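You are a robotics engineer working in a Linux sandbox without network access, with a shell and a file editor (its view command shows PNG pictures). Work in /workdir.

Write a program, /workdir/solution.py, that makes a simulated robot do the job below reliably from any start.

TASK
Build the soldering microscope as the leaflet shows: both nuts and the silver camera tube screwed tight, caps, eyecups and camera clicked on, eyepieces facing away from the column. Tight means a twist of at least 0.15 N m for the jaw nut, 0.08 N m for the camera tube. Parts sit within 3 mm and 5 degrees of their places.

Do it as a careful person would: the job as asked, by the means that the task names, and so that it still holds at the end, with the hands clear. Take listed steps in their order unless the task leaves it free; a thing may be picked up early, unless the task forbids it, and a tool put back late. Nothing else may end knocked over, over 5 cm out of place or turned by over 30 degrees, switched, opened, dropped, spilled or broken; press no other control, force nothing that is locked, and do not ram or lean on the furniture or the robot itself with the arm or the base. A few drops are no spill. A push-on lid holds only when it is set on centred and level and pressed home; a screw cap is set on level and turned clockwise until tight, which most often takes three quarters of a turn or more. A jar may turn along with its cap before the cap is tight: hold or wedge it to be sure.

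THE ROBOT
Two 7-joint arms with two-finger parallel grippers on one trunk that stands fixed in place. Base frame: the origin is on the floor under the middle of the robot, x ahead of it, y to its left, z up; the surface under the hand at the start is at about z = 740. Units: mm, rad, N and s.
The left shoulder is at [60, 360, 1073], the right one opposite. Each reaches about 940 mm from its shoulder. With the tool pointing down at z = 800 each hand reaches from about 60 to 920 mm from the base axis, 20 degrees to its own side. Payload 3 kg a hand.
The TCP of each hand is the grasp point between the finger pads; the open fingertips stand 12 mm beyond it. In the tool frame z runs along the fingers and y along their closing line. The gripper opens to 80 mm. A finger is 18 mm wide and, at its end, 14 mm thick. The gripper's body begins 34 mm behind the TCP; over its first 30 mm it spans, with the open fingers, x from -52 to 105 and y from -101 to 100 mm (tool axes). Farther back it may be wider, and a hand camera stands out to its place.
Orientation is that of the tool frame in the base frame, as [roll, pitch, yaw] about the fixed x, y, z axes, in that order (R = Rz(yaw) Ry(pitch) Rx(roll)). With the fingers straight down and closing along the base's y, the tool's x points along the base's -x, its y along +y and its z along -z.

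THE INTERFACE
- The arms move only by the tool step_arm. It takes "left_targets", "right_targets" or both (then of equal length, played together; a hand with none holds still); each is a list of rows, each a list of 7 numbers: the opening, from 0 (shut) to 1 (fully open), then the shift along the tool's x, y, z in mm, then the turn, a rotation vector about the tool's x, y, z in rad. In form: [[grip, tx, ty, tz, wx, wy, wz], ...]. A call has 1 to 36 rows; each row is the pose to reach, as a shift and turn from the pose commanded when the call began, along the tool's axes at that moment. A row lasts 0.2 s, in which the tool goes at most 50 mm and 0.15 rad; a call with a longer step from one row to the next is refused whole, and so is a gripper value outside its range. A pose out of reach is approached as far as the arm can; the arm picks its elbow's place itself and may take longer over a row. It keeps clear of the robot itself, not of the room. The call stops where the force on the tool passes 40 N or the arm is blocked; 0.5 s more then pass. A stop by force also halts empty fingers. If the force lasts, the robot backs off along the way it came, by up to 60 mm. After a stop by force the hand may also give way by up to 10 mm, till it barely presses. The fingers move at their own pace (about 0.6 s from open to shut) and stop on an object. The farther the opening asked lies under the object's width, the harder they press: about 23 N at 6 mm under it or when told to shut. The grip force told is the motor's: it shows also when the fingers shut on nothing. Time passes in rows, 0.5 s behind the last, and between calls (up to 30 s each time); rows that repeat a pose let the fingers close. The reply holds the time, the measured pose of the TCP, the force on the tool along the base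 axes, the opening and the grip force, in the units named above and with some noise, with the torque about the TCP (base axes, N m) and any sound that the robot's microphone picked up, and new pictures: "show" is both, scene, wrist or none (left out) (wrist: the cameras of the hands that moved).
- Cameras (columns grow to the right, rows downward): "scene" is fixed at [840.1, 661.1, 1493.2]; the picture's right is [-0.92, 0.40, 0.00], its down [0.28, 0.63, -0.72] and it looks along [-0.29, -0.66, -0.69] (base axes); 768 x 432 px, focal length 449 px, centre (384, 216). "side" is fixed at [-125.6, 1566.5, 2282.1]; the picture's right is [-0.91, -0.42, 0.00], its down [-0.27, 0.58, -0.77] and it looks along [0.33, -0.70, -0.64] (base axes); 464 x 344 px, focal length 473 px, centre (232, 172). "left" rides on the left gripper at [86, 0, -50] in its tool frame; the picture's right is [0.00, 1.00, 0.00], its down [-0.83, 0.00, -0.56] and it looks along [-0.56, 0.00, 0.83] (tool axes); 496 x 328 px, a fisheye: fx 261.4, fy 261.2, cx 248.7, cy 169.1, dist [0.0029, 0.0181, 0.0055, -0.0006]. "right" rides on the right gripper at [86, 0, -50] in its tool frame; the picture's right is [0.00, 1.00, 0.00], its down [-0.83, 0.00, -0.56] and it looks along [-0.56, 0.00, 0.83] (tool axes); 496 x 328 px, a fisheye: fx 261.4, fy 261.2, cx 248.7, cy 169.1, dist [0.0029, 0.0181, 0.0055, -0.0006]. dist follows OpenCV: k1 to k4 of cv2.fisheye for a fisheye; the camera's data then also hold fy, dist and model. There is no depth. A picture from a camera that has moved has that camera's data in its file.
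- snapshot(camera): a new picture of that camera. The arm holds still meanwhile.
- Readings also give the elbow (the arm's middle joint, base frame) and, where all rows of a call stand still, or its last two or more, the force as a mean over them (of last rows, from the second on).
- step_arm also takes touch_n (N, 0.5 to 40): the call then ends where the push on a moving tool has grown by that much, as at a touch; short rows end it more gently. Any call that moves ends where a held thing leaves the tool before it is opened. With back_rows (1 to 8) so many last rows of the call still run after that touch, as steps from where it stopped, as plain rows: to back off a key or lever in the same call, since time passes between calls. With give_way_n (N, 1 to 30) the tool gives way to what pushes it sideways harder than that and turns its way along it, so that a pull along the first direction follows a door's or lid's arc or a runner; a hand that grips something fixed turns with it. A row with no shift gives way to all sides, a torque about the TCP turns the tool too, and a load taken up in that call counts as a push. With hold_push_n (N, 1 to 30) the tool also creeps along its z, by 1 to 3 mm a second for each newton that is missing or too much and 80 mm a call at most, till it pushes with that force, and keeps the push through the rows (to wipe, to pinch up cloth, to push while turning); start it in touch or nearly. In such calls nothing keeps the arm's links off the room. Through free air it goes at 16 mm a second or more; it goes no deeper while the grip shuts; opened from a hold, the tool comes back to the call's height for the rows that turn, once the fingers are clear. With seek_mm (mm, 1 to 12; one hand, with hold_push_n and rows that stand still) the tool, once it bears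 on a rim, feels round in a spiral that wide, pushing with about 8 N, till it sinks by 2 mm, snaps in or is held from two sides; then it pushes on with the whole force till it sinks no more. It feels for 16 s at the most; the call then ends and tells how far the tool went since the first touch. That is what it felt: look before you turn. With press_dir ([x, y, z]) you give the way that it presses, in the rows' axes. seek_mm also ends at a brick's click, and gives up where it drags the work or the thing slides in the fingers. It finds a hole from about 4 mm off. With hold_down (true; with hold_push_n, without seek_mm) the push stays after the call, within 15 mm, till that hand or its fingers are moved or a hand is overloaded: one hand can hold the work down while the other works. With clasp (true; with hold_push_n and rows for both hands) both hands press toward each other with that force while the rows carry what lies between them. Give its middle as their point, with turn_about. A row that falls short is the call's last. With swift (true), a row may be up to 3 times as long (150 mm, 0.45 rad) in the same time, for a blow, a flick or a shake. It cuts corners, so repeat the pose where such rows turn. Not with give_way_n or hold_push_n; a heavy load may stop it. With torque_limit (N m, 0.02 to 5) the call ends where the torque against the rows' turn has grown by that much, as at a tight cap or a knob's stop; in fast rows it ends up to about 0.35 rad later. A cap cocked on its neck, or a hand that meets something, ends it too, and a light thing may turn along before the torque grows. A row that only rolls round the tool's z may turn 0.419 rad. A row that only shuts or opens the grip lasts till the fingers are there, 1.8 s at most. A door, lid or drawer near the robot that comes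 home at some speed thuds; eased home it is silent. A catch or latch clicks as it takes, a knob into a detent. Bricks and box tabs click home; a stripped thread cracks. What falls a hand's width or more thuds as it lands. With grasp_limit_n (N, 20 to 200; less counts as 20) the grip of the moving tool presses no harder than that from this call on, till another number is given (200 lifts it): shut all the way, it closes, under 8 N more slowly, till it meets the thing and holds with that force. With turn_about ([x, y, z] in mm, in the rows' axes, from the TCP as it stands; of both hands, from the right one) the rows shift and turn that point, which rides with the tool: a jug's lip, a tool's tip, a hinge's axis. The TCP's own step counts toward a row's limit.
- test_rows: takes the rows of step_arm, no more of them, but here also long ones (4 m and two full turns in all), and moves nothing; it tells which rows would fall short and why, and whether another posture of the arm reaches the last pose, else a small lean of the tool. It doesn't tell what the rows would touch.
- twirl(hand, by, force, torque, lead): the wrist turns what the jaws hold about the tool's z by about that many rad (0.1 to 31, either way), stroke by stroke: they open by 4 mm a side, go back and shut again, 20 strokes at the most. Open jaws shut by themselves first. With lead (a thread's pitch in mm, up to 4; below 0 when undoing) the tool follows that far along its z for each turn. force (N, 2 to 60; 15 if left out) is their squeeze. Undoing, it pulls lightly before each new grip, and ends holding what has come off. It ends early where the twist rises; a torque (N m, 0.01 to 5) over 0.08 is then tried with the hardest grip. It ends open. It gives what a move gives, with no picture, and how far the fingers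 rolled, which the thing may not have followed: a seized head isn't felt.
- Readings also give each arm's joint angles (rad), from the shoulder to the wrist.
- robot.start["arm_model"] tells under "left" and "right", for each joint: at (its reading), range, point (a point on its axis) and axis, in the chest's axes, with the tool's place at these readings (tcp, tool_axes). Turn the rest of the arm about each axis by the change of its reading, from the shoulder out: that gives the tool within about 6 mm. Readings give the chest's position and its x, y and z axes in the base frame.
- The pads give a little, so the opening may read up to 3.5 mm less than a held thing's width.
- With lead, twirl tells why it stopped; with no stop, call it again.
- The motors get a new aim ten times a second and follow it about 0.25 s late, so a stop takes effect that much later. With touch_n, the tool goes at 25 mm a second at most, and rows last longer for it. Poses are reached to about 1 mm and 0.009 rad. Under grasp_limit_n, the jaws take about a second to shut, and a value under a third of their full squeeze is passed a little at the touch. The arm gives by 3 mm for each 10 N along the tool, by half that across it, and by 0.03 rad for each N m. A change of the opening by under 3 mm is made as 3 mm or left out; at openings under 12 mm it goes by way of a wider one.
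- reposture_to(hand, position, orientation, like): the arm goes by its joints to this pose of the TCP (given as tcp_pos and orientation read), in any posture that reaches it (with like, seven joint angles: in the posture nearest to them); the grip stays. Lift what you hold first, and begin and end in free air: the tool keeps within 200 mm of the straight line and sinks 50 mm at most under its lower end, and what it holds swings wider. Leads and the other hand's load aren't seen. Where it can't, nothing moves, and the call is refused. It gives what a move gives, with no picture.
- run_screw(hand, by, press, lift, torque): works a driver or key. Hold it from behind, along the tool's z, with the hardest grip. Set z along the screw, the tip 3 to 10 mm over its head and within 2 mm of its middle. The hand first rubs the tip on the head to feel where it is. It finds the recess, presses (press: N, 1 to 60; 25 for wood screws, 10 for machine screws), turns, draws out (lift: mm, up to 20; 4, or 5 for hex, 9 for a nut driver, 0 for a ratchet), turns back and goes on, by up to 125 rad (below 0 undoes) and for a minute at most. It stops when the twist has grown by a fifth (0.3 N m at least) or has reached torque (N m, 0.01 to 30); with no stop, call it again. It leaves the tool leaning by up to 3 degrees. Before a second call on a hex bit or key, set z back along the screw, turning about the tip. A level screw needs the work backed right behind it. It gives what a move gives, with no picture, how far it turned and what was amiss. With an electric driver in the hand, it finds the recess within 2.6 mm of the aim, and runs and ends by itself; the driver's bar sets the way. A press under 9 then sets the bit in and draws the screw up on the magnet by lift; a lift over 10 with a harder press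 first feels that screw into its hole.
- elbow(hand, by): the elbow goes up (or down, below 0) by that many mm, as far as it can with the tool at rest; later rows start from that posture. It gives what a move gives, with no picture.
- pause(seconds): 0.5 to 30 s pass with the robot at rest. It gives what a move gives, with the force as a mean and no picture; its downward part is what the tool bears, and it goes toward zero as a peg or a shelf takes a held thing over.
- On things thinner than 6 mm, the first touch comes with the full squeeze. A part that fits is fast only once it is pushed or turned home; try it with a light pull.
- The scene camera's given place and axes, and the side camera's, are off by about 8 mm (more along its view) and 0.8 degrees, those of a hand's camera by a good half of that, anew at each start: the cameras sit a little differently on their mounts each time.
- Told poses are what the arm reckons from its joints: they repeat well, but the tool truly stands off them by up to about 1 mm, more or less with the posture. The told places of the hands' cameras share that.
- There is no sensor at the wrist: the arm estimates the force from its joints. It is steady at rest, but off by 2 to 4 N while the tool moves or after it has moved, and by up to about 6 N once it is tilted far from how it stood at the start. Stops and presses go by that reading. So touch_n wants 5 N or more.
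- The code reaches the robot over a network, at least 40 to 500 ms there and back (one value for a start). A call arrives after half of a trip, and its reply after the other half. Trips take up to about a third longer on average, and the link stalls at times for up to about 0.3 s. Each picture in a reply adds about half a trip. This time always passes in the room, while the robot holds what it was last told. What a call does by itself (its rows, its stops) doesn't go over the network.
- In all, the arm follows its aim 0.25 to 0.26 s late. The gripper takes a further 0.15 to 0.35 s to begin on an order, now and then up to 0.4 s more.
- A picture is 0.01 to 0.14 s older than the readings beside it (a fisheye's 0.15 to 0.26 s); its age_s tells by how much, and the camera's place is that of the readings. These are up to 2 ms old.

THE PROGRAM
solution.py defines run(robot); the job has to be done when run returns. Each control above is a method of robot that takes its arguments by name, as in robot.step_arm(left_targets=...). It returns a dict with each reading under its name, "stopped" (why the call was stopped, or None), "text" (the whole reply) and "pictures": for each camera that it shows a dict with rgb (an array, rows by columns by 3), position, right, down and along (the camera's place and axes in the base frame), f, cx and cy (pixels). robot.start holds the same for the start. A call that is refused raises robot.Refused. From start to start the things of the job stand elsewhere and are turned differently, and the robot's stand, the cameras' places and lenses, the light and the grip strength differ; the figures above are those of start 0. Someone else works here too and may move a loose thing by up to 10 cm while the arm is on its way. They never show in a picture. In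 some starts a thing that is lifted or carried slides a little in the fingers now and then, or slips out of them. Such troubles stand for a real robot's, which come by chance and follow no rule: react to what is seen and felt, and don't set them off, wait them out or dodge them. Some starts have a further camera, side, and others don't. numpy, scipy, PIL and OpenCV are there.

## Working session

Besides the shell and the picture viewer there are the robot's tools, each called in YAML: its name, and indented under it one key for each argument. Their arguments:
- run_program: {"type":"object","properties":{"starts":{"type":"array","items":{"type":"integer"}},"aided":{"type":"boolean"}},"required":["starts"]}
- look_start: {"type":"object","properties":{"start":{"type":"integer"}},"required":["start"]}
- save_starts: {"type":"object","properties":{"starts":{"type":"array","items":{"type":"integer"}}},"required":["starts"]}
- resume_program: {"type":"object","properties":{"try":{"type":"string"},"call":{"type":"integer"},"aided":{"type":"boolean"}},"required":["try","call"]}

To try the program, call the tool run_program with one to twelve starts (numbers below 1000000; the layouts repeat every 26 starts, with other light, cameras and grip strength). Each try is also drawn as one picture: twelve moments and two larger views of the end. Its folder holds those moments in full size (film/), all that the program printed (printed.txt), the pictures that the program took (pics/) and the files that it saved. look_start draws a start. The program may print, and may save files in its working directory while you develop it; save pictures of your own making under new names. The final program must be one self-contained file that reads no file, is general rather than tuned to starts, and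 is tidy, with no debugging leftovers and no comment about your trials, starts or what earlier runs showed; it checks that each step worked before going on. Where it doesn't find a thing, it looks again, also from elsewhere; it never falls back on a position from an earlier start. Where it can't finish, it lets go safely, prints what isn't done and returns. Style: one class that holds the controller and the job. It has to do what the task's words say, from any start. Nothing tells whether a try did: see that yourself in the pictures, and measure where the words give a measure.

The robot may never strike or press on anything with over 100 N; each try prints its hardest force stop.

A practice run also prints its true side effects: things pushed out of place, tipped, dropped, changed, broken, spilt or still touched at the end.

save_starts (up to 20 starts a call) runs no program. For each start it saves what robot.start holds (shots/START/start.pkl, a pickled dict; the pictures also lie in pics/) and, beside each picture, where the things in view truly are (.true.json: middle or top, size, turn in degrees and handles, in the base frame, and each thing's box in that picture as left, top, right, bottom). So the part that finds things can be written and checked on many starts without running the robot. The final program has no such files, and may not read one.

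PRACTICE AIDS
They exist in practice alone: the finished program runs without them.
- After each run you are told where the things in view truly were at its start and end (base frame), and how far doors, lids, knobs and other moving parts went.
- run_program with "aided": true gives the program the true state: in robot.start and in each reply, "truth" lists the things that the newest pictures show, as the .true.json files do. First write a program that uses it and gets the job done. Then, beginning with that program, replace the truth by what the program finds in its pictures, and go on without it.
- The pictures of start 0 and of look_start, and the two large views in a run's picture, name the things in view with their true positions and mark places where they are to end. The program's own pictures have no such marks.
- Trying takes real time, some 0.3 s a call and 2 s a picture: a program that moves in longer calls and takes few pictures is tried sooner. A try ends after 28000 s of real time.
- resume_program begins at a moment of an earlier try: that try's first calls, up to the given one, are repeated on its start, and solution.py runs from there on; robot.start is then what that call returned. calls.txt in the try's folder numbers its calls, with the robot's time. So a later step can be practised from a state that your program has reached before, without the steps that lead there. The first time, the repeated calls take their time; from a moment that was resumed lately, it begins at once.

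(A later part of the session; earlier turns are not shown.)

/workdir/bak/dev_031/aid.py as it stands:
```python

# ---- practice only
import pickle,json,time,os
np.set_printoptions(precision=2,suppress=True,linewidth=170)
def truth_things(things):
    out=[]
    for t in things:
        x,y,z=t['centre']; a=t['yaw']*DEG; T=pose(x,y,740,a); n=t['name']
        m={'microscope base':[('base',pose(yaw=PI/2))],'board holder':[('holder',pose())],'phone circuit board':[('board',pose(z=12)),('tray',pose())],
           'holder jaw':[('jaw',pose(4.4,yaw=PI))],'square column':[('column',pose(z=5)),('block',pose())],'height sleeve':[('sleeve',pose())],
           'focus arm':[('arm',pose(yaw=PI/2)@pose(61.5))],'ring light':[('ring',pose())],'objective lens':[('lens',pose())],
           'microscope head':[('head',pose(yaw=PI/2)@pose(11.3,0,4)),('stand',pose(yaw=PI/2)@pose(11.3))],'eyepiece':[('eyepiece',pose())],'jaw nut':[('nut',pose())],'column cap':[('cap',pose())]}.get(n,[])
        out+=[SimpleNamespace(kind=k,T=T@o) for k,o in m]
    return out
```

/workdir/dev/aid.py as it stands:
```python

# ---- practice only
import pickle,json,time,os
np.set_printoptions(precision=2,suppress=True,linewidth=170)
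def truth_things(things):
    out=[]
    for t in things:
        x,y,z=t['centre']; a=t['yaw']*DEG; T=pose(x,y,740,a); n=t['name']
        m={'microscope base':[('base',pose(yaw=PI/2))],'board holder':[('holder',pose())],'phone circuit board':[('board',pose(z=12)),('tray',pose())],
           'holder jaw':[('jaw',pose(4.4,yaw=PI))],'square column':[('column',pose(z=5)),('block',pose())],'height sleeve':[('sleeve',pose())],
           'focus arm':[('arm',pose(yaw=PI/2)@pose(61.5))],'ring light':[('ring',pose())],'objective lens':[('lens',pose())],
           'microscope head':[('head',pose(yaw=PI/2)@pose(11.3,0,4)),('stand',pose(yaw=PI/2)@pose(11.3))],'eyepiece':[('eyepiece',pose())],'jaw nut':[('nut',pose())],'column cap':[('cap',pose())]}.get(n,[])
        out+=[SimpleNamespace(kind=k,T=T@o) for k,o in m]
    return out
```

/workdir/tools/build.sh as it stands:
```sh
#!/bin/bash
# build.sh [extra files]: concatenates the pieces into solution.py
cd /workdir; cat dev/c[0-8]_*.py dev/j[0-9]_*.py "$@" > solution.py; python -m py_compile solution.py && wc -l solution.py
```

```bash
cd /workdir && tools/build.sh dev/aid.py dev/log.py && cp -r dev bak/dev_033
```

```text
2341 solution.py
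```

run_program:
  starts: [104,105,106,107,108,109,110,111,112,122]
  aided: true

```text
start 104: the program ran to its end; ended at 3541 s after 1497 calls; force stops 0; side effects: none; picture: runs/033_start104/film.png
truly, at the start (base frame, mm): microscope base middle [581.0, -29.0, 775.0], turned -87.0 degrees; board holder middle [541.0, 263.0, 758.0], turned 55.0 degrees; phone circuit board middle [412.0, 151.0, 754.0], turned -99.0 degrees; holder jaw middle [541.0, 398.0, 745.0], turned 149.0 degrees; holder jaw middle [562.0, 145.0, 745.0], turned -2.0 degrees; square column middle [672.0, 153.0, 845.0], turned -84.0 degrees; height sleeve middle [376.0, -44.0, 775.0], turned -113.0 degrees; focus arm middle [818.0, 225.0, 769.0], turned 118.0 degrees; ring light middle [663.0, -347.0, 758.0], turned -34.0 degrees; objective lens middle [523.0, -428.0, 754.0], turned -87.0 degrees; microscope head middle [659.0, -212.0, 806.0], turned -75.0 degrees; eyepiece middle [780.0, 29.0, 763.0], turned -21.0 degrees; eyepiece middle [407.0, -263.0, 763.0], turned -179.0 degrees; jaw nut middle [565.0, -314.0, 747.0], turned 55.0 degrees; jaw nut middle [456.0, -268.0, 747.0], turned -110.0 degrees; column cap middle [493.0, 129.0, 748.0], turned 97.0 degrees
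truly, at the end (base frame, mm): microscope base middle [581.0, -30.0, 775.0], turned -87.0 degrees; board holder middle [556.0, -31.0, 778.0], turned 93.0 degrees; phone circuit board middle [556.0, -32.0, 780.0], turned -87.0 degrees; holder jaw middle [559.0, -75.0, 785.0], turned -87.0 degrees; holder jaw middle [554.0, 12.0, 785.0], turned 92.0 degrees; square column middle [665.0, -26.0, 860.0], turned -87.0 degrees; height sleeve middle [666.0, -25.0, 845.0], turned -171.0 degrees; focus arm middle [602.0, -29.0, 908.0], turned -87.0 degrees; ring light middle [556.0, -31.0, 886.0], turned 131.0 degrees; objective lens middle [555.0, -30.0, 901.0], turned -17.0 degrees; microscope head middle [543.0, -30.0, 956.0], turned -90.0 degrees; eyepiece middle [502.0, 1.0, 1012.0], turned -86.0 degrees; eyepiece middle [502.0, -61.0, 1012.0], turned 157.0 degrees; jaw nut middle [554.0, 16.0, 797.0], turned -121.0 degrees; jaw nut middle [558.0, -78.0, 797.0], turned 59.0 degrees; column cap middle [664.0, -26.0, 956.0], turned -177.0 degrees
Stopped, as the head does not stay straight. Not done: second cup.
]; #67 SEARCH ['jaw'] [566. 145.]; #333 SCREWED first nut 3 -2.9; #461 SCREWED second nut 3 -2.5; #480 slid column [-5  1  3]; #495 not in: column; #512 not in: column; #800 SCREWED tube 3 -2.1; #968 not in: second cup; #1076 TROUBLE the head does not stay straight; #1160 TROUBLE the head does not stay straight; #1244 TROUBLE the head does not stay straight; #1328 TROUBLE the head does not stay straight; #1412 TROUBLE the head does not stay straight; #1496 TROUBLE the head does not stay straight
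calls 1497 clock 3540.6 cpu 892

start 105: the program ran to its end; ended at 1949 s after 991 calls; force stops 0; side effects: none; picture: runs/033_start105/film.png
truly, at the start (base frame, mm): microscope base middle [629.0, 16.0, 775.0], turned -95.0 degrees; board holder middle [501.0, 372.0, 758.0], turned 93.0 degrees; phone circuit board middle [432.0, 167.0, 754.0], turned -71.0 degrees; holder jaw middle [357.0, 193.0, 745.0], turned -81.0 degrees; holder jaw middle [431.0, 348.0, 745.0], turned -166.0 degrees; square column middle [670.0, 190.0, 845.0], turned -120.0 degrees; height sleeve middle [409.0, 70.0, 775.0], turned 124.0 degrees; focus arm middle [690.0, 344.0, 769.0], turned 164.0 degrees; ring light middle [709.0, -304.0, 758.0], turned -169.0 degrees; objective lens middle [580.0, -311.0, 754.0], turned -43.0 degrees; microscope head middle [617.0, -159.0, 806.0], turned -101.0 degrees; eyepiece middle [750.0, -370.0, 763.0], turned -3.0 degrees; eyepiece middle [397.0, -346.0, 763.0], turned 25.0 degrees; jaw nut middle [489.0, -131.0, 747.0], turned 101.0 degrees; jaw nut middle [555.0, 202.0, 747.0], turned 98.0 degrees; column cap middle [418.0, -177.0, 748.0], turned 43.0 degrees
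truly, at the end (base frame, mm): microscope base middle [629.0, 15.0, 775.0], turned -95.0 degrees; board holder middle [604.0, 18.0, 778.0], turned 84.0 degrees; phone circuit board middle [603.0, 18.0, 780.0], turned -96.0 degrees; holder jaw middle [608.0, 61.0, 785.0], turned 85.0 degrees; holder jaw middle [599.0, -25.0, 785.0], turned -96.0 degrees; square column middle [712.0, 8.0, 860.0], turned -95.0 degrees; height sleeve middle [713.0, 8.0, 845.0], turned -60.0 degrees; focus arm middle [650.0, 14.0, 908.0], turned -95.0 degrees; ring light middle [604.0, 19.0, 886.0], turned -128.0 degrees; objective lens middle [604.0, 19.0, 901.0], turned 27.0 degrees; microscope head middle [593.0, 21.0, 956.0], turned -97.0 degrees; eyepiece middle [548.0, -4.0, 1012.0], turned 79.0 degrees; eyepiece middle [556.0, 58.0, 1012.0], turned -11.0 degrees; jaw nut middle [608.0, 65.0, 797.0], turned 77.0 degrees; jaw nut middle [599.0, -29.0, 797.0], turned 109.0 degrees; column cap middle [711.0, 9.0, 956.0], turned 84.0 degrees
#52 SEARCH ['jaw'] [427. 347.]; #68 SEARCH ['jaw'] [358. 190.]; #83 TROUBLE the left hand stopped short: stopped in row 2 (left hand): the held thing left the tool; the commanded pose is now the measured one; #84 SEARCH ['holder'] [499. 403.]; #407 SCREWED first nut 3 -3.1; #539 SCREWED second nut 3 -2.9; #811 SCREWED tube 3 0.3
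calls 991 clock 1949.3 cpu 277

start 106: the program ran to its end; ended at 2921 s after 1349 calls; force stops 0; side effects: none; picture: runs/033_start106/film.png
truly, at the start (base frame, mm): microscope base middle [566.0, 10.0, 775.0], turned -87.0 degrees; board holder middle [505.0, 290.0, 758.0], turned -90.0 degrees; phone circuit board middle [415.0, 191.0, 754.0], turned -102.0 degrees; holder jaw middle [426.0, 371.0, 745.0], turned 153.0 degrees; holder jaw middle [401.0, 72.0, 745.0], turned -42.0 degrees; square column middle [714.0, 185.0, 845.0], turned -108.0 degrees; height sleeve middle [623.0, 172.0, 775.0], turned -66.0 degrees; focus arm middle [635.0, 294.0, 769.0], turned -79.0 degrees; ring light middle [414.0, -467.0, 758.0], turned -29.0 degrees; objective lens middle [490.0, -212.0, 754.0], turned -29.0 degrees; microscope head middle [679.0, -202.0, 806.0], turned -67.0 degrees; eyepiece middle [411.0, -373.0, 763.0], turned 16.0 degrees; eyepiece middle [707.0, -337.0, 763.0], turned 21.0 degrees; jaw nut middle [543.0, 160.0, 747.0], turned 36.0 degrees; jaw nut middle [389.0, -145.0, 747.0], turned -179.0 degrees; column cap middle [729.0, -3.0, 748.0], turned 14.0 degrees
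truly, at the end (base frame, mm): microscope base middle [566.0, 10.0, 775.0], turned -87.0 degrees; board holder middle [541.0, 9.0, 778.0], turned -87.0 degrees; phone circuit board middle [541.0, 9.0, 780.0], turned -87.0 degrees; holder jaw middle [538.0, 51.0, 785.0], turned 93.0 degrees; holder jaw middle [543.0, -34.0, 785.0], turned -87.0 degrees; square column middle [650.0, 15.0, 860.0], turned -87.0 degrees; height sleeve middle [651.0, 16.0, 845.0], turned -47.0 degrees; focus arm middle [587.0, 13.0, 908.0], turned -87.0 degrees; ring light middle [540.0, 10.0, 886.0], turned 51.0 degrees; objective lens middle [541.0, 10.0, 901.0], turned 54.0 degrees; microscope head middle [530.0, 8.0, 956.0], turned -77.0 degrees; eyepiece middle [497.0, -31.0, 1012.0], turned -133.0 degrees; eyepiece middle [483.0, 29.0, 1012.0], turned 107.0 degrees; jaw nut middle [538.0, 56.0, 797.0], turned 145.0 degrees; jaw nut middle [543.0, -38.0, 797.0], turned -80.0 degrees; column cap middle [649.0, 16.0, 956.0], turned 93.0 degrees
Stopped, as no hand can get at the cup. Not done: first cup, second cup.
 SEARCH ['cup'] [391. -86.]; #1207 SEARCH ['cup'] [ 541. -311.]; #1245 heard: thud; #1250 TROUBLE it has not stayed in its place; #1250 SEARCH ['cup'] [487. -33.]; #1260 SEARCH ['cup'] [472. -87.]; #1271 SEARCH ['cup'] [393. -86.]; #1318 SEARCH ['cup'] [472. -85.]; #1329 SEARCH ['cup'] [392. -84.]; #1340 SEARCH ['cup'] [743. 501.]; #1349 TROUBLE no hand can get at the cup; #1349 TROUBLE no hand can get at the cup; #1349 TROUBLE no hand can get at the cup; #1349 TROUBLE no hand can get at the cup
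calls 1349 clock 2920.6 cpu 627

start 107: the program ran to its end; ended at 2320 s after 1262 calls; force stops 0; side effects: none; picture: runs/033_start107/film.png
truly, at the start (base frame, mm): microscope base middle [641.0, -67.0, 775.0], turned -87.0 degrees; board holder middle [518.0, 223.0, 758.0], turned 173.0 degrees; phone circuit board middle [510.0, 99.0, 754.0], turned -99.0 degrees; holder jaw middle [549.0, 347.0, 745.0], turned 169.0 degrees; holder jaw middle [491.0, 389.0, 745.0], turned -162.0 degrees; square column middle [765.0, 84.0, 845.0], turned -109.0 degrees; height sleeve middle [601.0, 86.0, 775.0], turned 135.0 degrees; focus arm middle [710.0, 274.0, 769.0], turned 90.0 degrees; ring light middle [762.0, -419.0, 758.0], turned 115.0 degrees; objective lens middle [596.0, -394.0, 754.0], turned 175.0 degrees; microscope head middle [698.0, -227.0, 806.0], turned -90.0 degrees; eyepiece middle [517.0, -210.0, 763.0], turned 98.0 degrees; eyepiece middle [678.0, -315.0, 763.0], turned 25.0 degrees; jaw nut middle [466.0, -42.0, 747.0], turned -81.0 degrees; jaw nut middle [417.0, -9.0, 747.0], turned 15.0 degrees; column cap middle [433.0, 61.0, 748.0], turned -100.0 degrees
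truly, at the end (base frame, mm): microscope base middle [641.0, -67.0, 775.0], turned -87.0 degrees; board holder middle [616.0, -69.0, 778.0], turned 93.0 degrees; phone circuit board middle [616.0, -68.0, 780.0], turned -87.0 degrees; holder jaw middle [614.0, -26.0, 785.0], turned 93.0 degrees; holder jaw middle [618.0, -111.0, 785.0], turned -88.0 degrees; square column middle [725.0, -63.0, 860.0], turned -88.0 degrees; height sleeve middle [726.0, -64.0, 845.0], turned 168.0 degrees; focus arm middle [662.0, -65.0, 908.0], turned -88.0 degrees; ring light middle [615.0, -67.0, 886.0], turned 146.0 degrees; objective lens middle [614.0, -67.0, 901.0], turned -155.0 degrees; microscope head middle [601.0, -67.0, 956.0], turned -86.0 degrees; eyepiece middle [562.0, -100.0, 1012.0], turned 122.0 degrees; eyepiece middle [558.0, -39.0, 1012.0], turned 112.0 degrees; jaw nut middle [618.0, -116.0, 797.0], turned 168.0 degrees; jaw nut middle [614.0, -22.0, 797.0], turned 157.0 degrees; column cap middle [724.0, -62.0, 956.0], turned -178.0 degrees
 it was; #96 SEARCH ['sleeve'] [601.  87.]; #108 SEARCH ['sleeve'] [697.  73.]; #533 SCREWED first nut 3 -2.2; #631 SCREWED second nut 3 0.3; #659 not in: column; #942 SCREWED tube 3 -1.3; #1061 TROUBLE the right hand stopped short: stopped in row 2 (right hand): the held thing left the tool; the commanded pose is now the measured one; #1088 not in: first cup; #1102 not in: first cup; #1116 not in: first cup; #1130 not in: first cup; #1132 TROUBLE it does not go on; #1132 ASIDE cup [ 428. -123.]
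calls 1262 clock 2320.3 cpu 356

start 108: the program ran to its end; ended at 1989 s after 971 calls; force stops 0; side effects: none; picture: runs/033_start108/film.png
truly, at the start (base frame, mm): microscope base middle [727.0, 10.0, 775.0], turned -89.0 degrees; board holder middle [626.0, 411.0, 758.0], turned -106.0 degrees; phone circuit board middle [604.0, 175.0, 754.0], turned -121.0 degrees; holder jaw middle [903.0, 303.0, 745.0], turned -151.0 degrees; holder jaw middle [542.0, 261.0, 745.0], turned 78.0 degrees; square column middle [883.0, 158.0, 845.0], turned -115.0 degrees; height sleeve middle [777.0, 189.0, 775.0], turned -50.0 degrees; focus arm middle [754.0, 332.0, 769.0], turned 159.0 degrees; ring light middle [825.0, -348.0, 758.0], turned -90.0 degrees; objective lens middle [744.0, -314.0, 754.0], turned -90.0 degrees; microscope head middle [822.0, -165.0, 806.0], turned -63.0 degrees; eyepiece middle [569.0, -44.0, 763.0], turned 106.0 degrees; eyepiece middle [526.0, -291.0, 763.0], turned -53.0 degrees; jaw nut middle [721.0, -183.0, 747.0], turned 159.0 degrees; jaw nut middle [587.0, -109.0, 747.0], turned -94.0 degrees; column cap middle [511.0, 133.0, 748.0], turned -42.0 degrees
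truly, at the end (base frame, mm): microscope base middle [727.0, 10.0, 775.0], turned -89.0 degrees; board holder middle [702.0, 9.0, 778.0], turned -90.0 degrees; phone circuit board middle [701.0, 9.0, 780.0], turned 90.0 degrees; holder jaw middle [701.0, 51.0, 785.0], turned 90.0 degrees; holder jaw middle [701.0, -34.0, 785.0], turned -90.0 degrees; square column middle [811.0, 11.0, 860.0], turned -89.0 degrees; height sleeve middle [811.0, 11.0, 845.0], turned -165.0 degrees; focus arm middle [748.0, 11.0, 908.0], turned -89.0 degrees; ring light middle [701.0, 11.0, 886.0], turned -59.0 degrees; objective lens middle [702.0, 12.0, 901.0], turned -58.0 degrees; microscope head middle [690.0, 12.0, 956.0], turned -89.0 degrees; eyepiece middle [650.0, -19.0, 1012.0], turned -14.0 degrees; eyepiece middle [649.0, 43.0, 1012.0], turned 12.0 degrees; jaw nut middle [701.0, 56.0, 797.0], turned 127.0 degrees; jaw nut middle [702.0, -38.0, 797.0], turned -34.0 degrees; column cap middle [809.0, 12.0, 956.0], turned 1.0 degrees
e commanded pose is now the measured one; #438 SEARCH ['sleeve'] [777. 190.]; #597 TROUBLE the right hand stopped short: stopped in row 2 (right hand): the held thing left the tool; the commanded pose is now the measured one; #598 SEARCH ['head'] [ 839. -156.]; #604 SEARCH ['head'] [ 770. -199.]; #618 ASIDE head [521. 246.]; #629 SEARCH ['head'] [574. 299.]; #671 TROUBLE the tube is not where it was; #673 SEARCH ['tube'] [ 854. -415.]; #679 SEARCH ['tube'] [ 811. -384.]; #770 SCREWED tube 3 -0.9
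calls 971 clock 1989.1 cpu 359

start 109: the program ran to its end; ended at 2614 s after 1088 calls; force stops 0; side effects: none; picture: runs/033_start109/film.png
truly, at the start (base frame, mm): microscope base middle [550.0, -35.0, 775.0], turned -89.0 degrees; board holder middle [495.0, 279.0, 758.0], turned -90.0 degrees; phone circuit board middle [431.0, 130.0, 754.0], turned -82.0 degrees; holder jaw middle [421.0, 337.0, 745.0], turned -112.0 degrees; holder jaw middle [651.0, 249.0, 745.0], turned -6.0 degrees; square column middle [600.0, 109.0, 845.0], turned -85.0 degrees; height sleeve middle [511.0, 104.0, 775.0], turned 126.0 degrees; focus arm middle [783.0, 282.0, 769.0], turned -179.0 degrees; ring light middle [422.0, -462.0, 758.0], turned 88.0 degrees; objective lens middle [386.0, -258.0, 754.0], turned -8.0 degrees; microscope head middle [672.0, -209.0, 806.0], turned -82.0 degrees; eyepiece middle [737.0, 24.0, 763.0], turned -64.0 degrees; eyepiece middle [651.0, -300.0, 763.0], turned -12.0 degrees; jaw nut middle [354.0, 57.0, 747.0], turned -7.0 degrees; jaw nut middle [358.0, 144.0, 747.0], turned -13.0 degrees; column cap middle [794.0, 29.0, 748.0], turned 126.0 degrees
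truly, at the end (base frame, mm): microscope base middle [550.0, -35.0, 775.0], turned -89.0 degrees; board holder middle [525.0, -36.0, 778.0], turned -89.0 degrees; phone circuit board middle [525.0, -36.0, 780.0], turned 91.0 degrees; holder jaw middle [525.0, -79.0, 785.0], turned -89.0 degrees; holder jaw middle [524.0, 7.0, 785.0], turned 91.0 degrees; square column middle [634.0, -33.0, 860.0], turned -89.0 degrees; height sleeve middle [635.0, -33.0, 845.0], turned 112.0 degrees; focus arm middle [571.0, -35.0, 908.0], turned -89.0 degrees; ring light middle [524.0, -36.0, 886.0], turned -134.0 degrees; objective lens middle [525.0, -36.0, 901.0], turned 16.0 degrees; microscope head middle [513.0, -40.0, 956.0], turned -76.0 degrees; eyepiece middle [466.0, -19.0, 1012.0], turned -92.0 degrees; eyepiece middle [481.0, -79.0, 1012.0], turned 78.0 degrees; jaw nut middle [524.0, 11.0, 797.0], turned 5.0 degrees; jaw nut middle [525.0, -83.0, 797.0], turned -64.0 degrees; column cap middle [632.0, -33.0, 956.0], turned 1.0 degrees
Stopped, as a cup is not found. Not done: first cup, second cup.
82.]; #909 SEARCH ['cup'] [ 559. -133.]; #919 SEARCH ['cup'] [ 463. -130.]; #932 SEARCH ['cup'] [ 454. -131.]; #980 SEARCH ['cup'] [682. -90.]; #987 SEARCH ['cup'] [ 751. -160.]; #995 SEARCH ['cup'] [ 595. -130.]; #1005 SEARCH ['cup'] [ 474. -130.]; #1014 SEARCH ['cup'] [ 640. -128.]; #1021 SEARCH ['cup'] [ 489. -133.]; #1033 SEARCH ['cup'] [ 584. -122.]; #1041 SEARCH ['cup'] [ 525. -136.]; #1053 SEARCH ['cup'] [ 469. -129.]; #1064 SEARCH ['cup'] [ 519. -105.]; #1074 SEARCH ['cup'] [ 456. -131.]
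calls 1088 clock 2614.0 cpu 459

start 110: the program ran to its end; ended at 2380 s after 990 calls; force stops 0; side effects: none; picture: runs/033_start110/film.png
truly, at the start (base frame, mm): microscope base middle [648.0, -58.0, 775.0], turned -88.0 degrees; board holder middle [602.0, 237.0, 758.0], turned -93.0 degrees; phone circuit board middle [528.0, 88.0, 754.0], turned -98.0 degrees; holder jaw middle [730.0, 288.0, 745.0], turned -104.0 degrees; holder jaw middle [516.0, 208.0, 745.0], turned 133.0 degrees; square column middle [839.0, 120.0, 845.0], turned -60.0 degrees; height sleeve middle [734.0, 193.0, 775.0], turned 142.0 degrees; focus arm middle [873.0, 263.0, 769.0], turned 121.0 degrees; ring light middle [826.0, -403.0, 758.0], turned -93.0 degrees; objective lens middle [733.0, -374.0, 754.0], turned -21.0 degrees; microscope head middle [744.0, -225.0, 806.0], turned -90.0 degrees; eyepiece middle [846.0, 24.0, 763.0], turned -9.0 degrees; eyepiece middle [521.0, -454.0, 763.0], turned 55.0 degrees; jaw nut middle [461.0, 132.0, 747.0], turned -58.0 degrees; jaw nut middle [851.0, -60.0, 747.0], turned -106.0 degrees; column cap middle [487.0, 287.0, 748.0], turned -72.0 degrees
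truly, at the end (base frame, mm): microscope base middle [648.0, -57.0, 775.0], turned -88.0 degrees; board holder middle [623.0, -58.0, 778.0], turned 92.0 degrees; phone circuit board middle [624.0, -58.0, 780.0], turned -88.0 degrees; holder jaw middle [622.0, -15.0, 785.0], turned 91.0 degrees; holder jaw middle [624.0, -101.0, 785.0], turned -88.0 degrees; square column middle [732.0, -54.0, 860.0], turned 2.0 degrees; height sleeve middle [733.0, -54.0, 845.0], turned 113.0 degrees; focus arm middle [669.0, -57.0, 908.0], turned -88.0 degrees; ring light middle [623.0, -58.0, 886.0], turned 90.0 degrees; objective lens middle [624.0, -57.0, 901.0], turned 61.0 degrees; microscope head middle [612.0, -58.0, 956.0], turned -89.0 degrees; eyepiece middle [571.0, -27.0, 1012.0], turned -93.0 degrees; eyepiece middle [572.0, -89.0, 1012.0], turned 129.0 degrees; jaw nut middle [625.0, -105.0, 797.0], turned 9.0 degrees; jaw nut middle [622.0, -11.0, 797.0], turned 48.0 degrees; column cap middle [731.0, -54.0, 956.0], turned -88.0 degrees
#50 SEARCH ['jaw'] [728. 285.]; #59 SEARCH ['jaw'] [513. 211.]; #78 ASIDE eyepiece [ 530. -250.]; #320 SCREWED first nut 3 -2.5; #460 SCREWED second nut 3 -3.3; #527 ASIDE arm [560. 215.]; #769 SCREWED tube 3 -1.3
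calls 990 clock 2379.7 cpu 280

start 111: the program ran to its end; ended at 2128 s after 1021 calls; force stops 0; side effects: none; picture: runs/033_start111/film.png
truly, at the start (base frame, mm): microscope base middle [663.0, 62.0, 775.0], turned -93.0 degrees; board holder middle [638.0, 356.0, 758.0], turned 130.0 degrees; phone circuit board middle [595.0, 210.0, 754.0], turned -108.0 degrees; holder jaw middle [532.0, 361.0, 745.0], turned 80.0 degrees; holder jaw middle [634.0, 495.0, 745.0], turned -125.0 degrees; square column middle [754.0, 214.0, 845.0], turned -86.0 degrees; height sleeve middle [565.0, -96.0, 775.0], turned 1.0 degrees; focus arm middle [766.0, 405.0, 769.0], turned 175.0 degrees; ring light middle [780.0, -332.0, 758.0], turned -76.0 degrees; objective lens middle [685.0, -286.0, 754.0], turned 75.0 degrees; microscope head middle [785.0, -110.0, 806.0], turned -108.0 degrees; eyepiece middle [652.0, -130.0, 763.0], turned -99.0 degrees; eyepiece middle [533.0, -185.0, 763.0], turned -179.0 degrees; jaw nut middle [482.0, 283.0, 747.0], turned 35.0 degrees; jaw nut middle [685.0, 214.0, 747.0], turned -167.0 degrees; column cap middle [464.0, 340.0, 748.0], turned -111.0 degrees
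truly, at the end (base frame, mm): microscope base middle [663.0, 62.0, 775.0], turned -93.0 degrees; board holder middle [638.0, 63.0, 778.0], turned 87.0 degrees; phone circuit board middle [638.0, 63.0, 780.0], turned 87.0 degrees; holder jaw middle [640.0, 106.0, 785.0], turned 87.0 degrees; holder jaw middle [636.0, 20.0, 785.0], turned -93.0 degrees; square column middle [747.0, 58.0, 860.0], turned -93.0 degrees; height sleeve middle [747.0, 59.0, 845.0], turned 43.0 degrees; focus arm middle [685.0, 62.0, 908.0], turned -93.0 degrees; ring light middle [638.0, 64.0, 886.0], turned -49.0 degrees; objective lens middle [638.0, 65.0, 901.0], turned 100.0 degrees; microscope head middle [626.0, 67.0, 956.0], turned -95.0 degrees; eyepiece middle [588.0, 102.0, 1012.0], turned -35.0 degrees; eyepiece middle [583.0, 40.0, 1012.0], turned -95.0 degrees; jaw nut middle [636.0, 16.0, 797.0], turned -69.0 degrees; jaw nut middle [641.0, 110.0, 797.0], turned -131.0 degrees; column cap middle [746.0, 59.0, 956.0], turned 178.0 degrees
t 3 -2.9; #432 SCREWED second nut 3 -2.5; #469 not in: column; #486 not in: column; #503 not in: column; #520 not in: column; #522 TROUBLE it does not go on; #522 ASIDE column [752. 214.]; #596 TROUBLE the arm is not where it was; #598 SEARCH ['arm'] [760. 343.]; #604 SEARCH ['arm'] [789. 288.]; #836 SCREWED tube 3 -0.9; #914 slid eyepiece [ 4 20 -3]; #984 TROUBLE the right hand stopped short: stopped in row 2 (right hand): the held thing left the tool; the commanded pose is now the measured one
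calls 1021 clock 2127.4 cpu 327

start 112: the program ran to its end; ended at 1975 s after 1063 calls; force stops 0; side effects: none; picture: runs/033_start112/film.png
truly, at the start (base frame, mm): microscope base middle [607.0, 55.0, 775.0], turned -96.0 degrees; board holder middle [554.0, 506.0, 758.0], turned -172.0 degrees; phone circuit board middle [437.0, 228.0, 754.0], turned -86.0 degrees; holder jaw middle [601.0, 261.0, 745.0], turned 167.0 degrees; holder jaw middle [453.0, 349.0, 745.0], turned 136.0 degrees; square column middle [687.0, 209.0, 845.0], turned -82.0 degrees; height sleeve middle [790.0, 190.0, 775.0], turned 131.0 degrees; focus arm middle [750.0, 327.0, 769.0], turned 79.0 degrees; ring light middle [562.0, -178.0, 758.0], turned -157.0 degrees; objective lens middle [597.0, -328.0, 754.0], turned -154.0 degrees; microscope head middle [666.0, -108.0, 806.0], turned -89.0 degrees; eyepiece middle [747.0, -220.0, 763.0], turned 174.0 degrees; eyepiece middle [807.0, 129.0, 763.0], turned 175.0 degrees; jaw nut middle [566.0, 365.0, 747.0], turned 50.0 degrees; jaw nut middle [497.0, -75.0, 747.0], turned -130.0 degrees; column cap middle [410.0, 117.0, 748.0], turned 161.0 degrees
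truly, at the end (base frame, mm): microscope base middle [607.0, 55.0, 775.0], turned -96.0 degrees; board holder middle [582.0, 58.0, 778.0], turned 84.0 degrees; phone circuit board middle [582.0, 59.0, 780.0], turned -96.0 degrees; holder jaw middle [587.0, 102.0, 785.0], turned 84.0 degrees; holder jaw middle [578.0, 16.0, 785.0], turned -96.0 degrees; square column middle [691.0, 46.0, 860.0], turned -96.0 degrees; height sleeve middle [691.0, 47.0, 845.0], turned 125.0 degrees; focus arm middle [628.0, 53.0, 908.0], turned -96.0 degrees; ring light middle [582.0, 58.0, 886.0], turned 106.0 degrees; objective lens middle [583.0, 58.0, 901.0], turned -104.0 degrees; microscope head middle [571.0, 60.0, 956.0], turned -98.0 degrees; eyepiece middle [526.0, 35.0, 1012.0], turned -129.0 degrees; eyepiece middle [535.0, 96.0, 1012.0], turned 93.0 degrees; jaw nut middle [577.0, 12.0, 797.0], turned 48.0 degrees; jaw nut middle [587.0, 105.0, 797.0], turned -123.0 degrees; column cap middle [689.0, 46.0, 956.0], turned 84.0 degrees
#53 SEARCH ['jaw'] [597. 262.]; #64 SEARCH ['jaw'] [450. 352.]; #419 SCREWED first nut 3 0.3; #550 SCREWED second nut 3 -2.9; #698 TROUBLE the lens is not where it was; #700 SEARCH ['lens'] [ 596. -328.]; #708 SEARCH ['lens'] [ 557. -415.]; #855 SCREWED tube 3 -0.5; #1019 not in: second cup
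calls 1063 clock 1975.1 cpu 330

start 122: the program ran to its end; ended at 2355 s after 1156 calls; force stops 0; side effects: none; picture: runs/033_start122/film.png
truly, at the start (base frame, mm): microscope base middle [700.0, 65.0, 775.0], turned -99.0 degrees; board holder middle [661.0, 284.0, 758.0], turned -88.0 degrees; phone circuit board middle [561.0, 247.0, 754.0], turned -114.0 degrees; holder jaw middle [848.0, 265.0, 745.0], turned 170.0 degrees; holder jaw middle [610.0, 415.0, 745.0], turned -93.0 degrees; square column middle [739.0, 251.0, 845.0], turned -90.0 degrees; height sleeve middle [907.0, 185.0, 775.0], turned 65.0 degrees; focus arm middle [785.0, 464.0, 769.0], turned 135.0 degrees; ring light middle [725.0, -136.0, 758.0], turned -81.0 degrees; objective lens middle [528.0, -403.0, 754.0], turned -171.0 degrees; microscope head middle [842.0, -157.0, 806.0], turned -84.0 degrees; eyepiece middle [747.0, -215.0, 763.0], turned -152.0 degrees; eyepiece middle [596.0, -163.0, 763.0], turned -161.0 degrees; jaw nut middle [619.0, -88.0, 747.0], turned -67.0 degrees; jaw nut middle [524.0, 44.0, 747.0], turned -17.0 degrees; column cap middle [528.0, 433.0, 748.0], turned -137.0 degrees
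truly, at the end (base frame, mm): microscope base middle [700.0, 64.0, 775.0], turned -99.0 degrees; board holder middle [676.0, 68.0, 778.0], turned 81.0 degrees; phone circuit board middle [676.0, 67.0, 780.0], turned -99.0 degrees; holder jaw middle [682.0, 109.0, 785.0], turned 81.0 degrees; holder jaw middle [669.0, 24.0, 785.0], turned -99.0 degrees; square column middle [784.0, 52.0, 860.0], turned -99.0 degrees; height sleeve middle [784.0, 52.0, 845.0], turned 26.0 degrees; focus arm middle [721.0, 62.0, 908.0], turned -99.0 degrees; ring light middle [676.0, 70.0, 886.0], turned -38.0 degrees; objective lens middle [676.0, 70.0, 901.0], turned -127.0 degrees; microscope head middle [665.0, 73.0, 956.0], turned -100.0 degrees; eyepiece middle [630.0, 110.0, 1012.0], turned -60.0 degrees; eyepiece middle [619.0, 49.0, 1012.0], turned -108.0 degrees; jaw nut middle [683.0, 114.0, 797.0], turned 1.0 degrees; jaw nut middle [668.0, 21.0, 797.0], turned -62.0 degrees; column cap middle [782.0, 53.0, 956.0], turned -9.0 degrees
 30  5]; #938 slid cup [ 6 26  7]; #939 slid cup [12 23  3]; #940 slid cup [11 23  2]; #950 TROUBLE it has not stayed in its place; #950 SEARCH ['cup'] [620. 111.]; #960 SEARCH ['cup'] [543. 221.]; #969 SEARCH ['cup'] [742. 211.]; #976 SEARCH ['cup'] [650.  81.]; #984 SEARCH ['cup'] [535. 222.]; #995 SEARCH ['cup'] [725. 214.]; #1002 SEARCH ['cup'] [703. -34.]; #1012 SEARCH ['cup'] [604. -13.]; #1022 SEARCH ['cup'] [715. -31.]; #1032 SEARCH ['cup'] [663. -26.]; #1080 SEARCH ['cup'] [ 675. -288.]
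calls 1156 clock 2355.1 cpu 433
```

```bash
cd /workdir; for s in 104 106 109 122 107; do echo "== $s"; cat runs/033_start$s/brief.txt | cut -c1-1800; echo; grep -E "^== before (first cup|second cup|end)" runs/033_start$s/trace.txt; done
```

```text
== 104
#53 SEARCH ['jaw'] [538. 400.]; #67 SEARCH ['jaw'] [566. 145.]; #333 SCREWED first nut 3 -2.9; #461 SCREWED second nut 3 -2.5; #480 slid column [-5  1  3]; #495 not in: column; #512 not in: column; #800 SCREWED tube 3 -2.1; #968 not in: second cup; #1076 TROUBLE the head does not stay straight; #1160 TROUBLE the head does not stay straight; #1244 TROUBLE the head does not stay straight; #1328 TROUBLE the head does not stay straight; #1412 TROUBLE the head does not stay straight; #1496 TROUBLE the head does not stay straight

== before first cup call 910 clock 1992.2 cpu 274
== before second cup call 943 clock 2085.5 cpu 295
== before end call 1497 clock 3540.6 cpu 892
== 106
#52 SEARCH ['jaw'] [423. 372.]; #67 SEARCH ['jaw'] [404.  69.]; #85 ASIDE cap [ 572. -370.]; #149 TROUBLE the jaw is not where it was; #151 SEARCH ['jaw'] [404.  69.]; #161 SEARCH ['jaw'] [379.  24.]; #341 SCREWED first nut 3 -2.5; #456 SCREWED second nut 3 -1.3; #484 not in: column; #501 not in: column; #518 not in: column; #535 not in: column; #537 TROUBLE it does not go on; #537 ASIDE column [713. 185.]; #573 not in: column; #590 not in: column; #607 not in: column; #624 not in: column; #626 TROUBLE it does not go on; #626 ASIDE column [713. 186.]; #663 not in: column; #680 not in: column; #696 not in: column; #713 not in: column; #715 TROUBLE it does not go on; #715 ASIDE column [711. 186.]; #994 SCREWED tube 3 0.3; #1102 slid cup [ 5 25  1]; #1103 slid cup [ 1 30  8]; #1104 slid cup [ 1 22 13]; #1105 slid cup [ 4 26  8]; #1115 TROUBLE it has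 not stayed in its place; #1115 SEARCH ['cup'] [480. -26.]; #1126 SEARCH ['cup'] [477. -86.]; #1136 SEARCH ['cup'] [391. -85.]; #1148 SEARCH ['cup'] [552. -87.]; #1160 SEARCH ['cup'] [391. -86.]; #1207 SEARCH ['cup'] [ 541. -311.]; #1245 heard: thud; #1250 TROUBLE it has not stayed in its place; #1250 SEARCH ['cup'] [487. -33.]; #1260 SEARCH ['cup'] [472. -87.]; #1271 SEARCH ['cup'] [393. -86.]; #1318 SEARCH ['cup'] [472. -85.]; #1329 SEARCH ['cup'] [392. -84.]; #1340 SEARCH ['cup'] [743. 501.]; #1349 TROUBLE no hand can get at the cup; #1349 TROUBLE no hand can get at the cup; #1349 TROUBLE no hand can get at the cup; #1349 TROUBLE no hand can get at the cup

== before first cup call 1085 clock 2262.7 cpu 282
== before end call 1349 clock 2920.6 cpu 627
== 109
#54 SEARCH ['jaw'] [419. 334.]; #70 SEARCH ['jaw'] [654. 249.]; #90 ASIDE cap [ 499. -250.]; #339 SCREWED first nut 3 -2.5; #471 SCREWED second nut 3 -2.9; #742 SCREWED tube 3 0.3; #869 slid cup [ 4 -3  6]; #872 not in: first cup; #892 heard: thud; #898 TROUBLE it has not stayed in its place; #898 SEARCH ['cup'] [472. -82.]; #909 SEARCH ['cup'] [ 559. -133.]; #919 SEARCH ['cup'] [ 463. -130.]; #932 SEARCH ['cup'] [ 454. -131.]; #980 SEARCH ['cup'] [682. -90.]; #987 SEARCH ['cup'] [ 751. -160.]; #995 SEARCH ['cup'] [ 595. -130.]; #1005 SEARCH ['cup'] [ 474. -130.]; #1014 SEARCH ['cup'] [ 640. -128.]; #1021 SEARCH ['cup'] [ 489. -133.]; #1033 SEARCH ['cup'] [ 584. -122.]; #1041 SEARCH ['cup'] [ 525. -136.]; #1053 SEARCH ['cup'] [ 469. -129.]; #1064 SEARCH ['cup'] [ 519. -105.]; #1074 SEARCH ['cup'] [ 456. -131.]

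== before first cup call 849 clock 1925.7 cpu 262
== before end call 1088 clock 2614.0 cpu 458
== 122
#49 SEARCH ['jaw', 'tube'] [608. 411.]; #58 SEARCH ['jaw', 'tube'] [843. 266.]; #66 SEARCH ['tube'] [872. -54.]; #86 ASIDE tube [ 644. -373.]; #184 ASIDE column [587. 350.]; #195 SEARCH ['column'] [587. 350.]; #350 SCREWED first nut 3 -2.5; #481 SCREWED second nut 3 -2.9; #574 slid cap [ 5  4 11]; #580 slid cap [ -3  -6 -10]; #770 SCREWED tube 3 -1.7; #931 heard: thud, thud; #937 slid cup [ 2 30  5]; #938 slid cup [ 6 26  7]; #939 slid cup [12 23  3]; #940 slid cup [11 23  2]; #950 TROUBLE it has not stayed in its place; #950 SEARCH ['cup'] [620. 111.]; #960 SEARCH ['cup'] [543. 221.]; #969 SEARCH ['cup'] [742. 211.]; #976 SEARCH ['cup'] [650.  81.]; #984 SEARCH ['cup'] [535. 222.]; #995 SEARCH ['cup'] [725. 214.]; #1002 SEARCH ['cup'] [703. -34.]; #1012 SEARCH ['cup'] [604. -13.]; #1022 SEARCH ['cup'] [715. -31.]; #1032 SEARCH ['cup'] [663. -26.]; #1080 SEARCH ['cup'] [ 675. -288.]

== before first cup call 885 clock 1715.9 cpu 239
== before second cup call 919 clock 1793.5 cpu 255
== before end call 1156 clock 2355.1 cpu 433
== 107
#51 SEARCH ['jaw'] [487. 388.]; #59 SEARCH ['jaw'] [544. 348.]; #96 TROUBLE the sleeve is not where it was; #96 SEARCH ['sleeve'] [601.  87.]; #108 SEARCH ['sleeve'] [697.  73.]; #533 SCREWED first nut 3 -2.2; #631 SCREWED second nut 3 0.3; #659 not in: column; #942 SCREWED tube 3 -1.3; #1061 TROUBLE the right hand stopped short: stopped in row 2 (right hand): the held thing left the tool; the commanded pose is now the measured one; #1088 not in: first cup; #1102 not in: first cup; #1116 not in: first cup; #1130 not in: first cup; #1132 TROUBLE it does not go on; #1132 ASIDE cup [ 428. -123.]

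== before first cup call 1054 clock 1845.7 cpu 239
== before second cup call 1174 clock 2121.6 cpu 285
== before end call 1262 clock 2320.3 cpu 356
```

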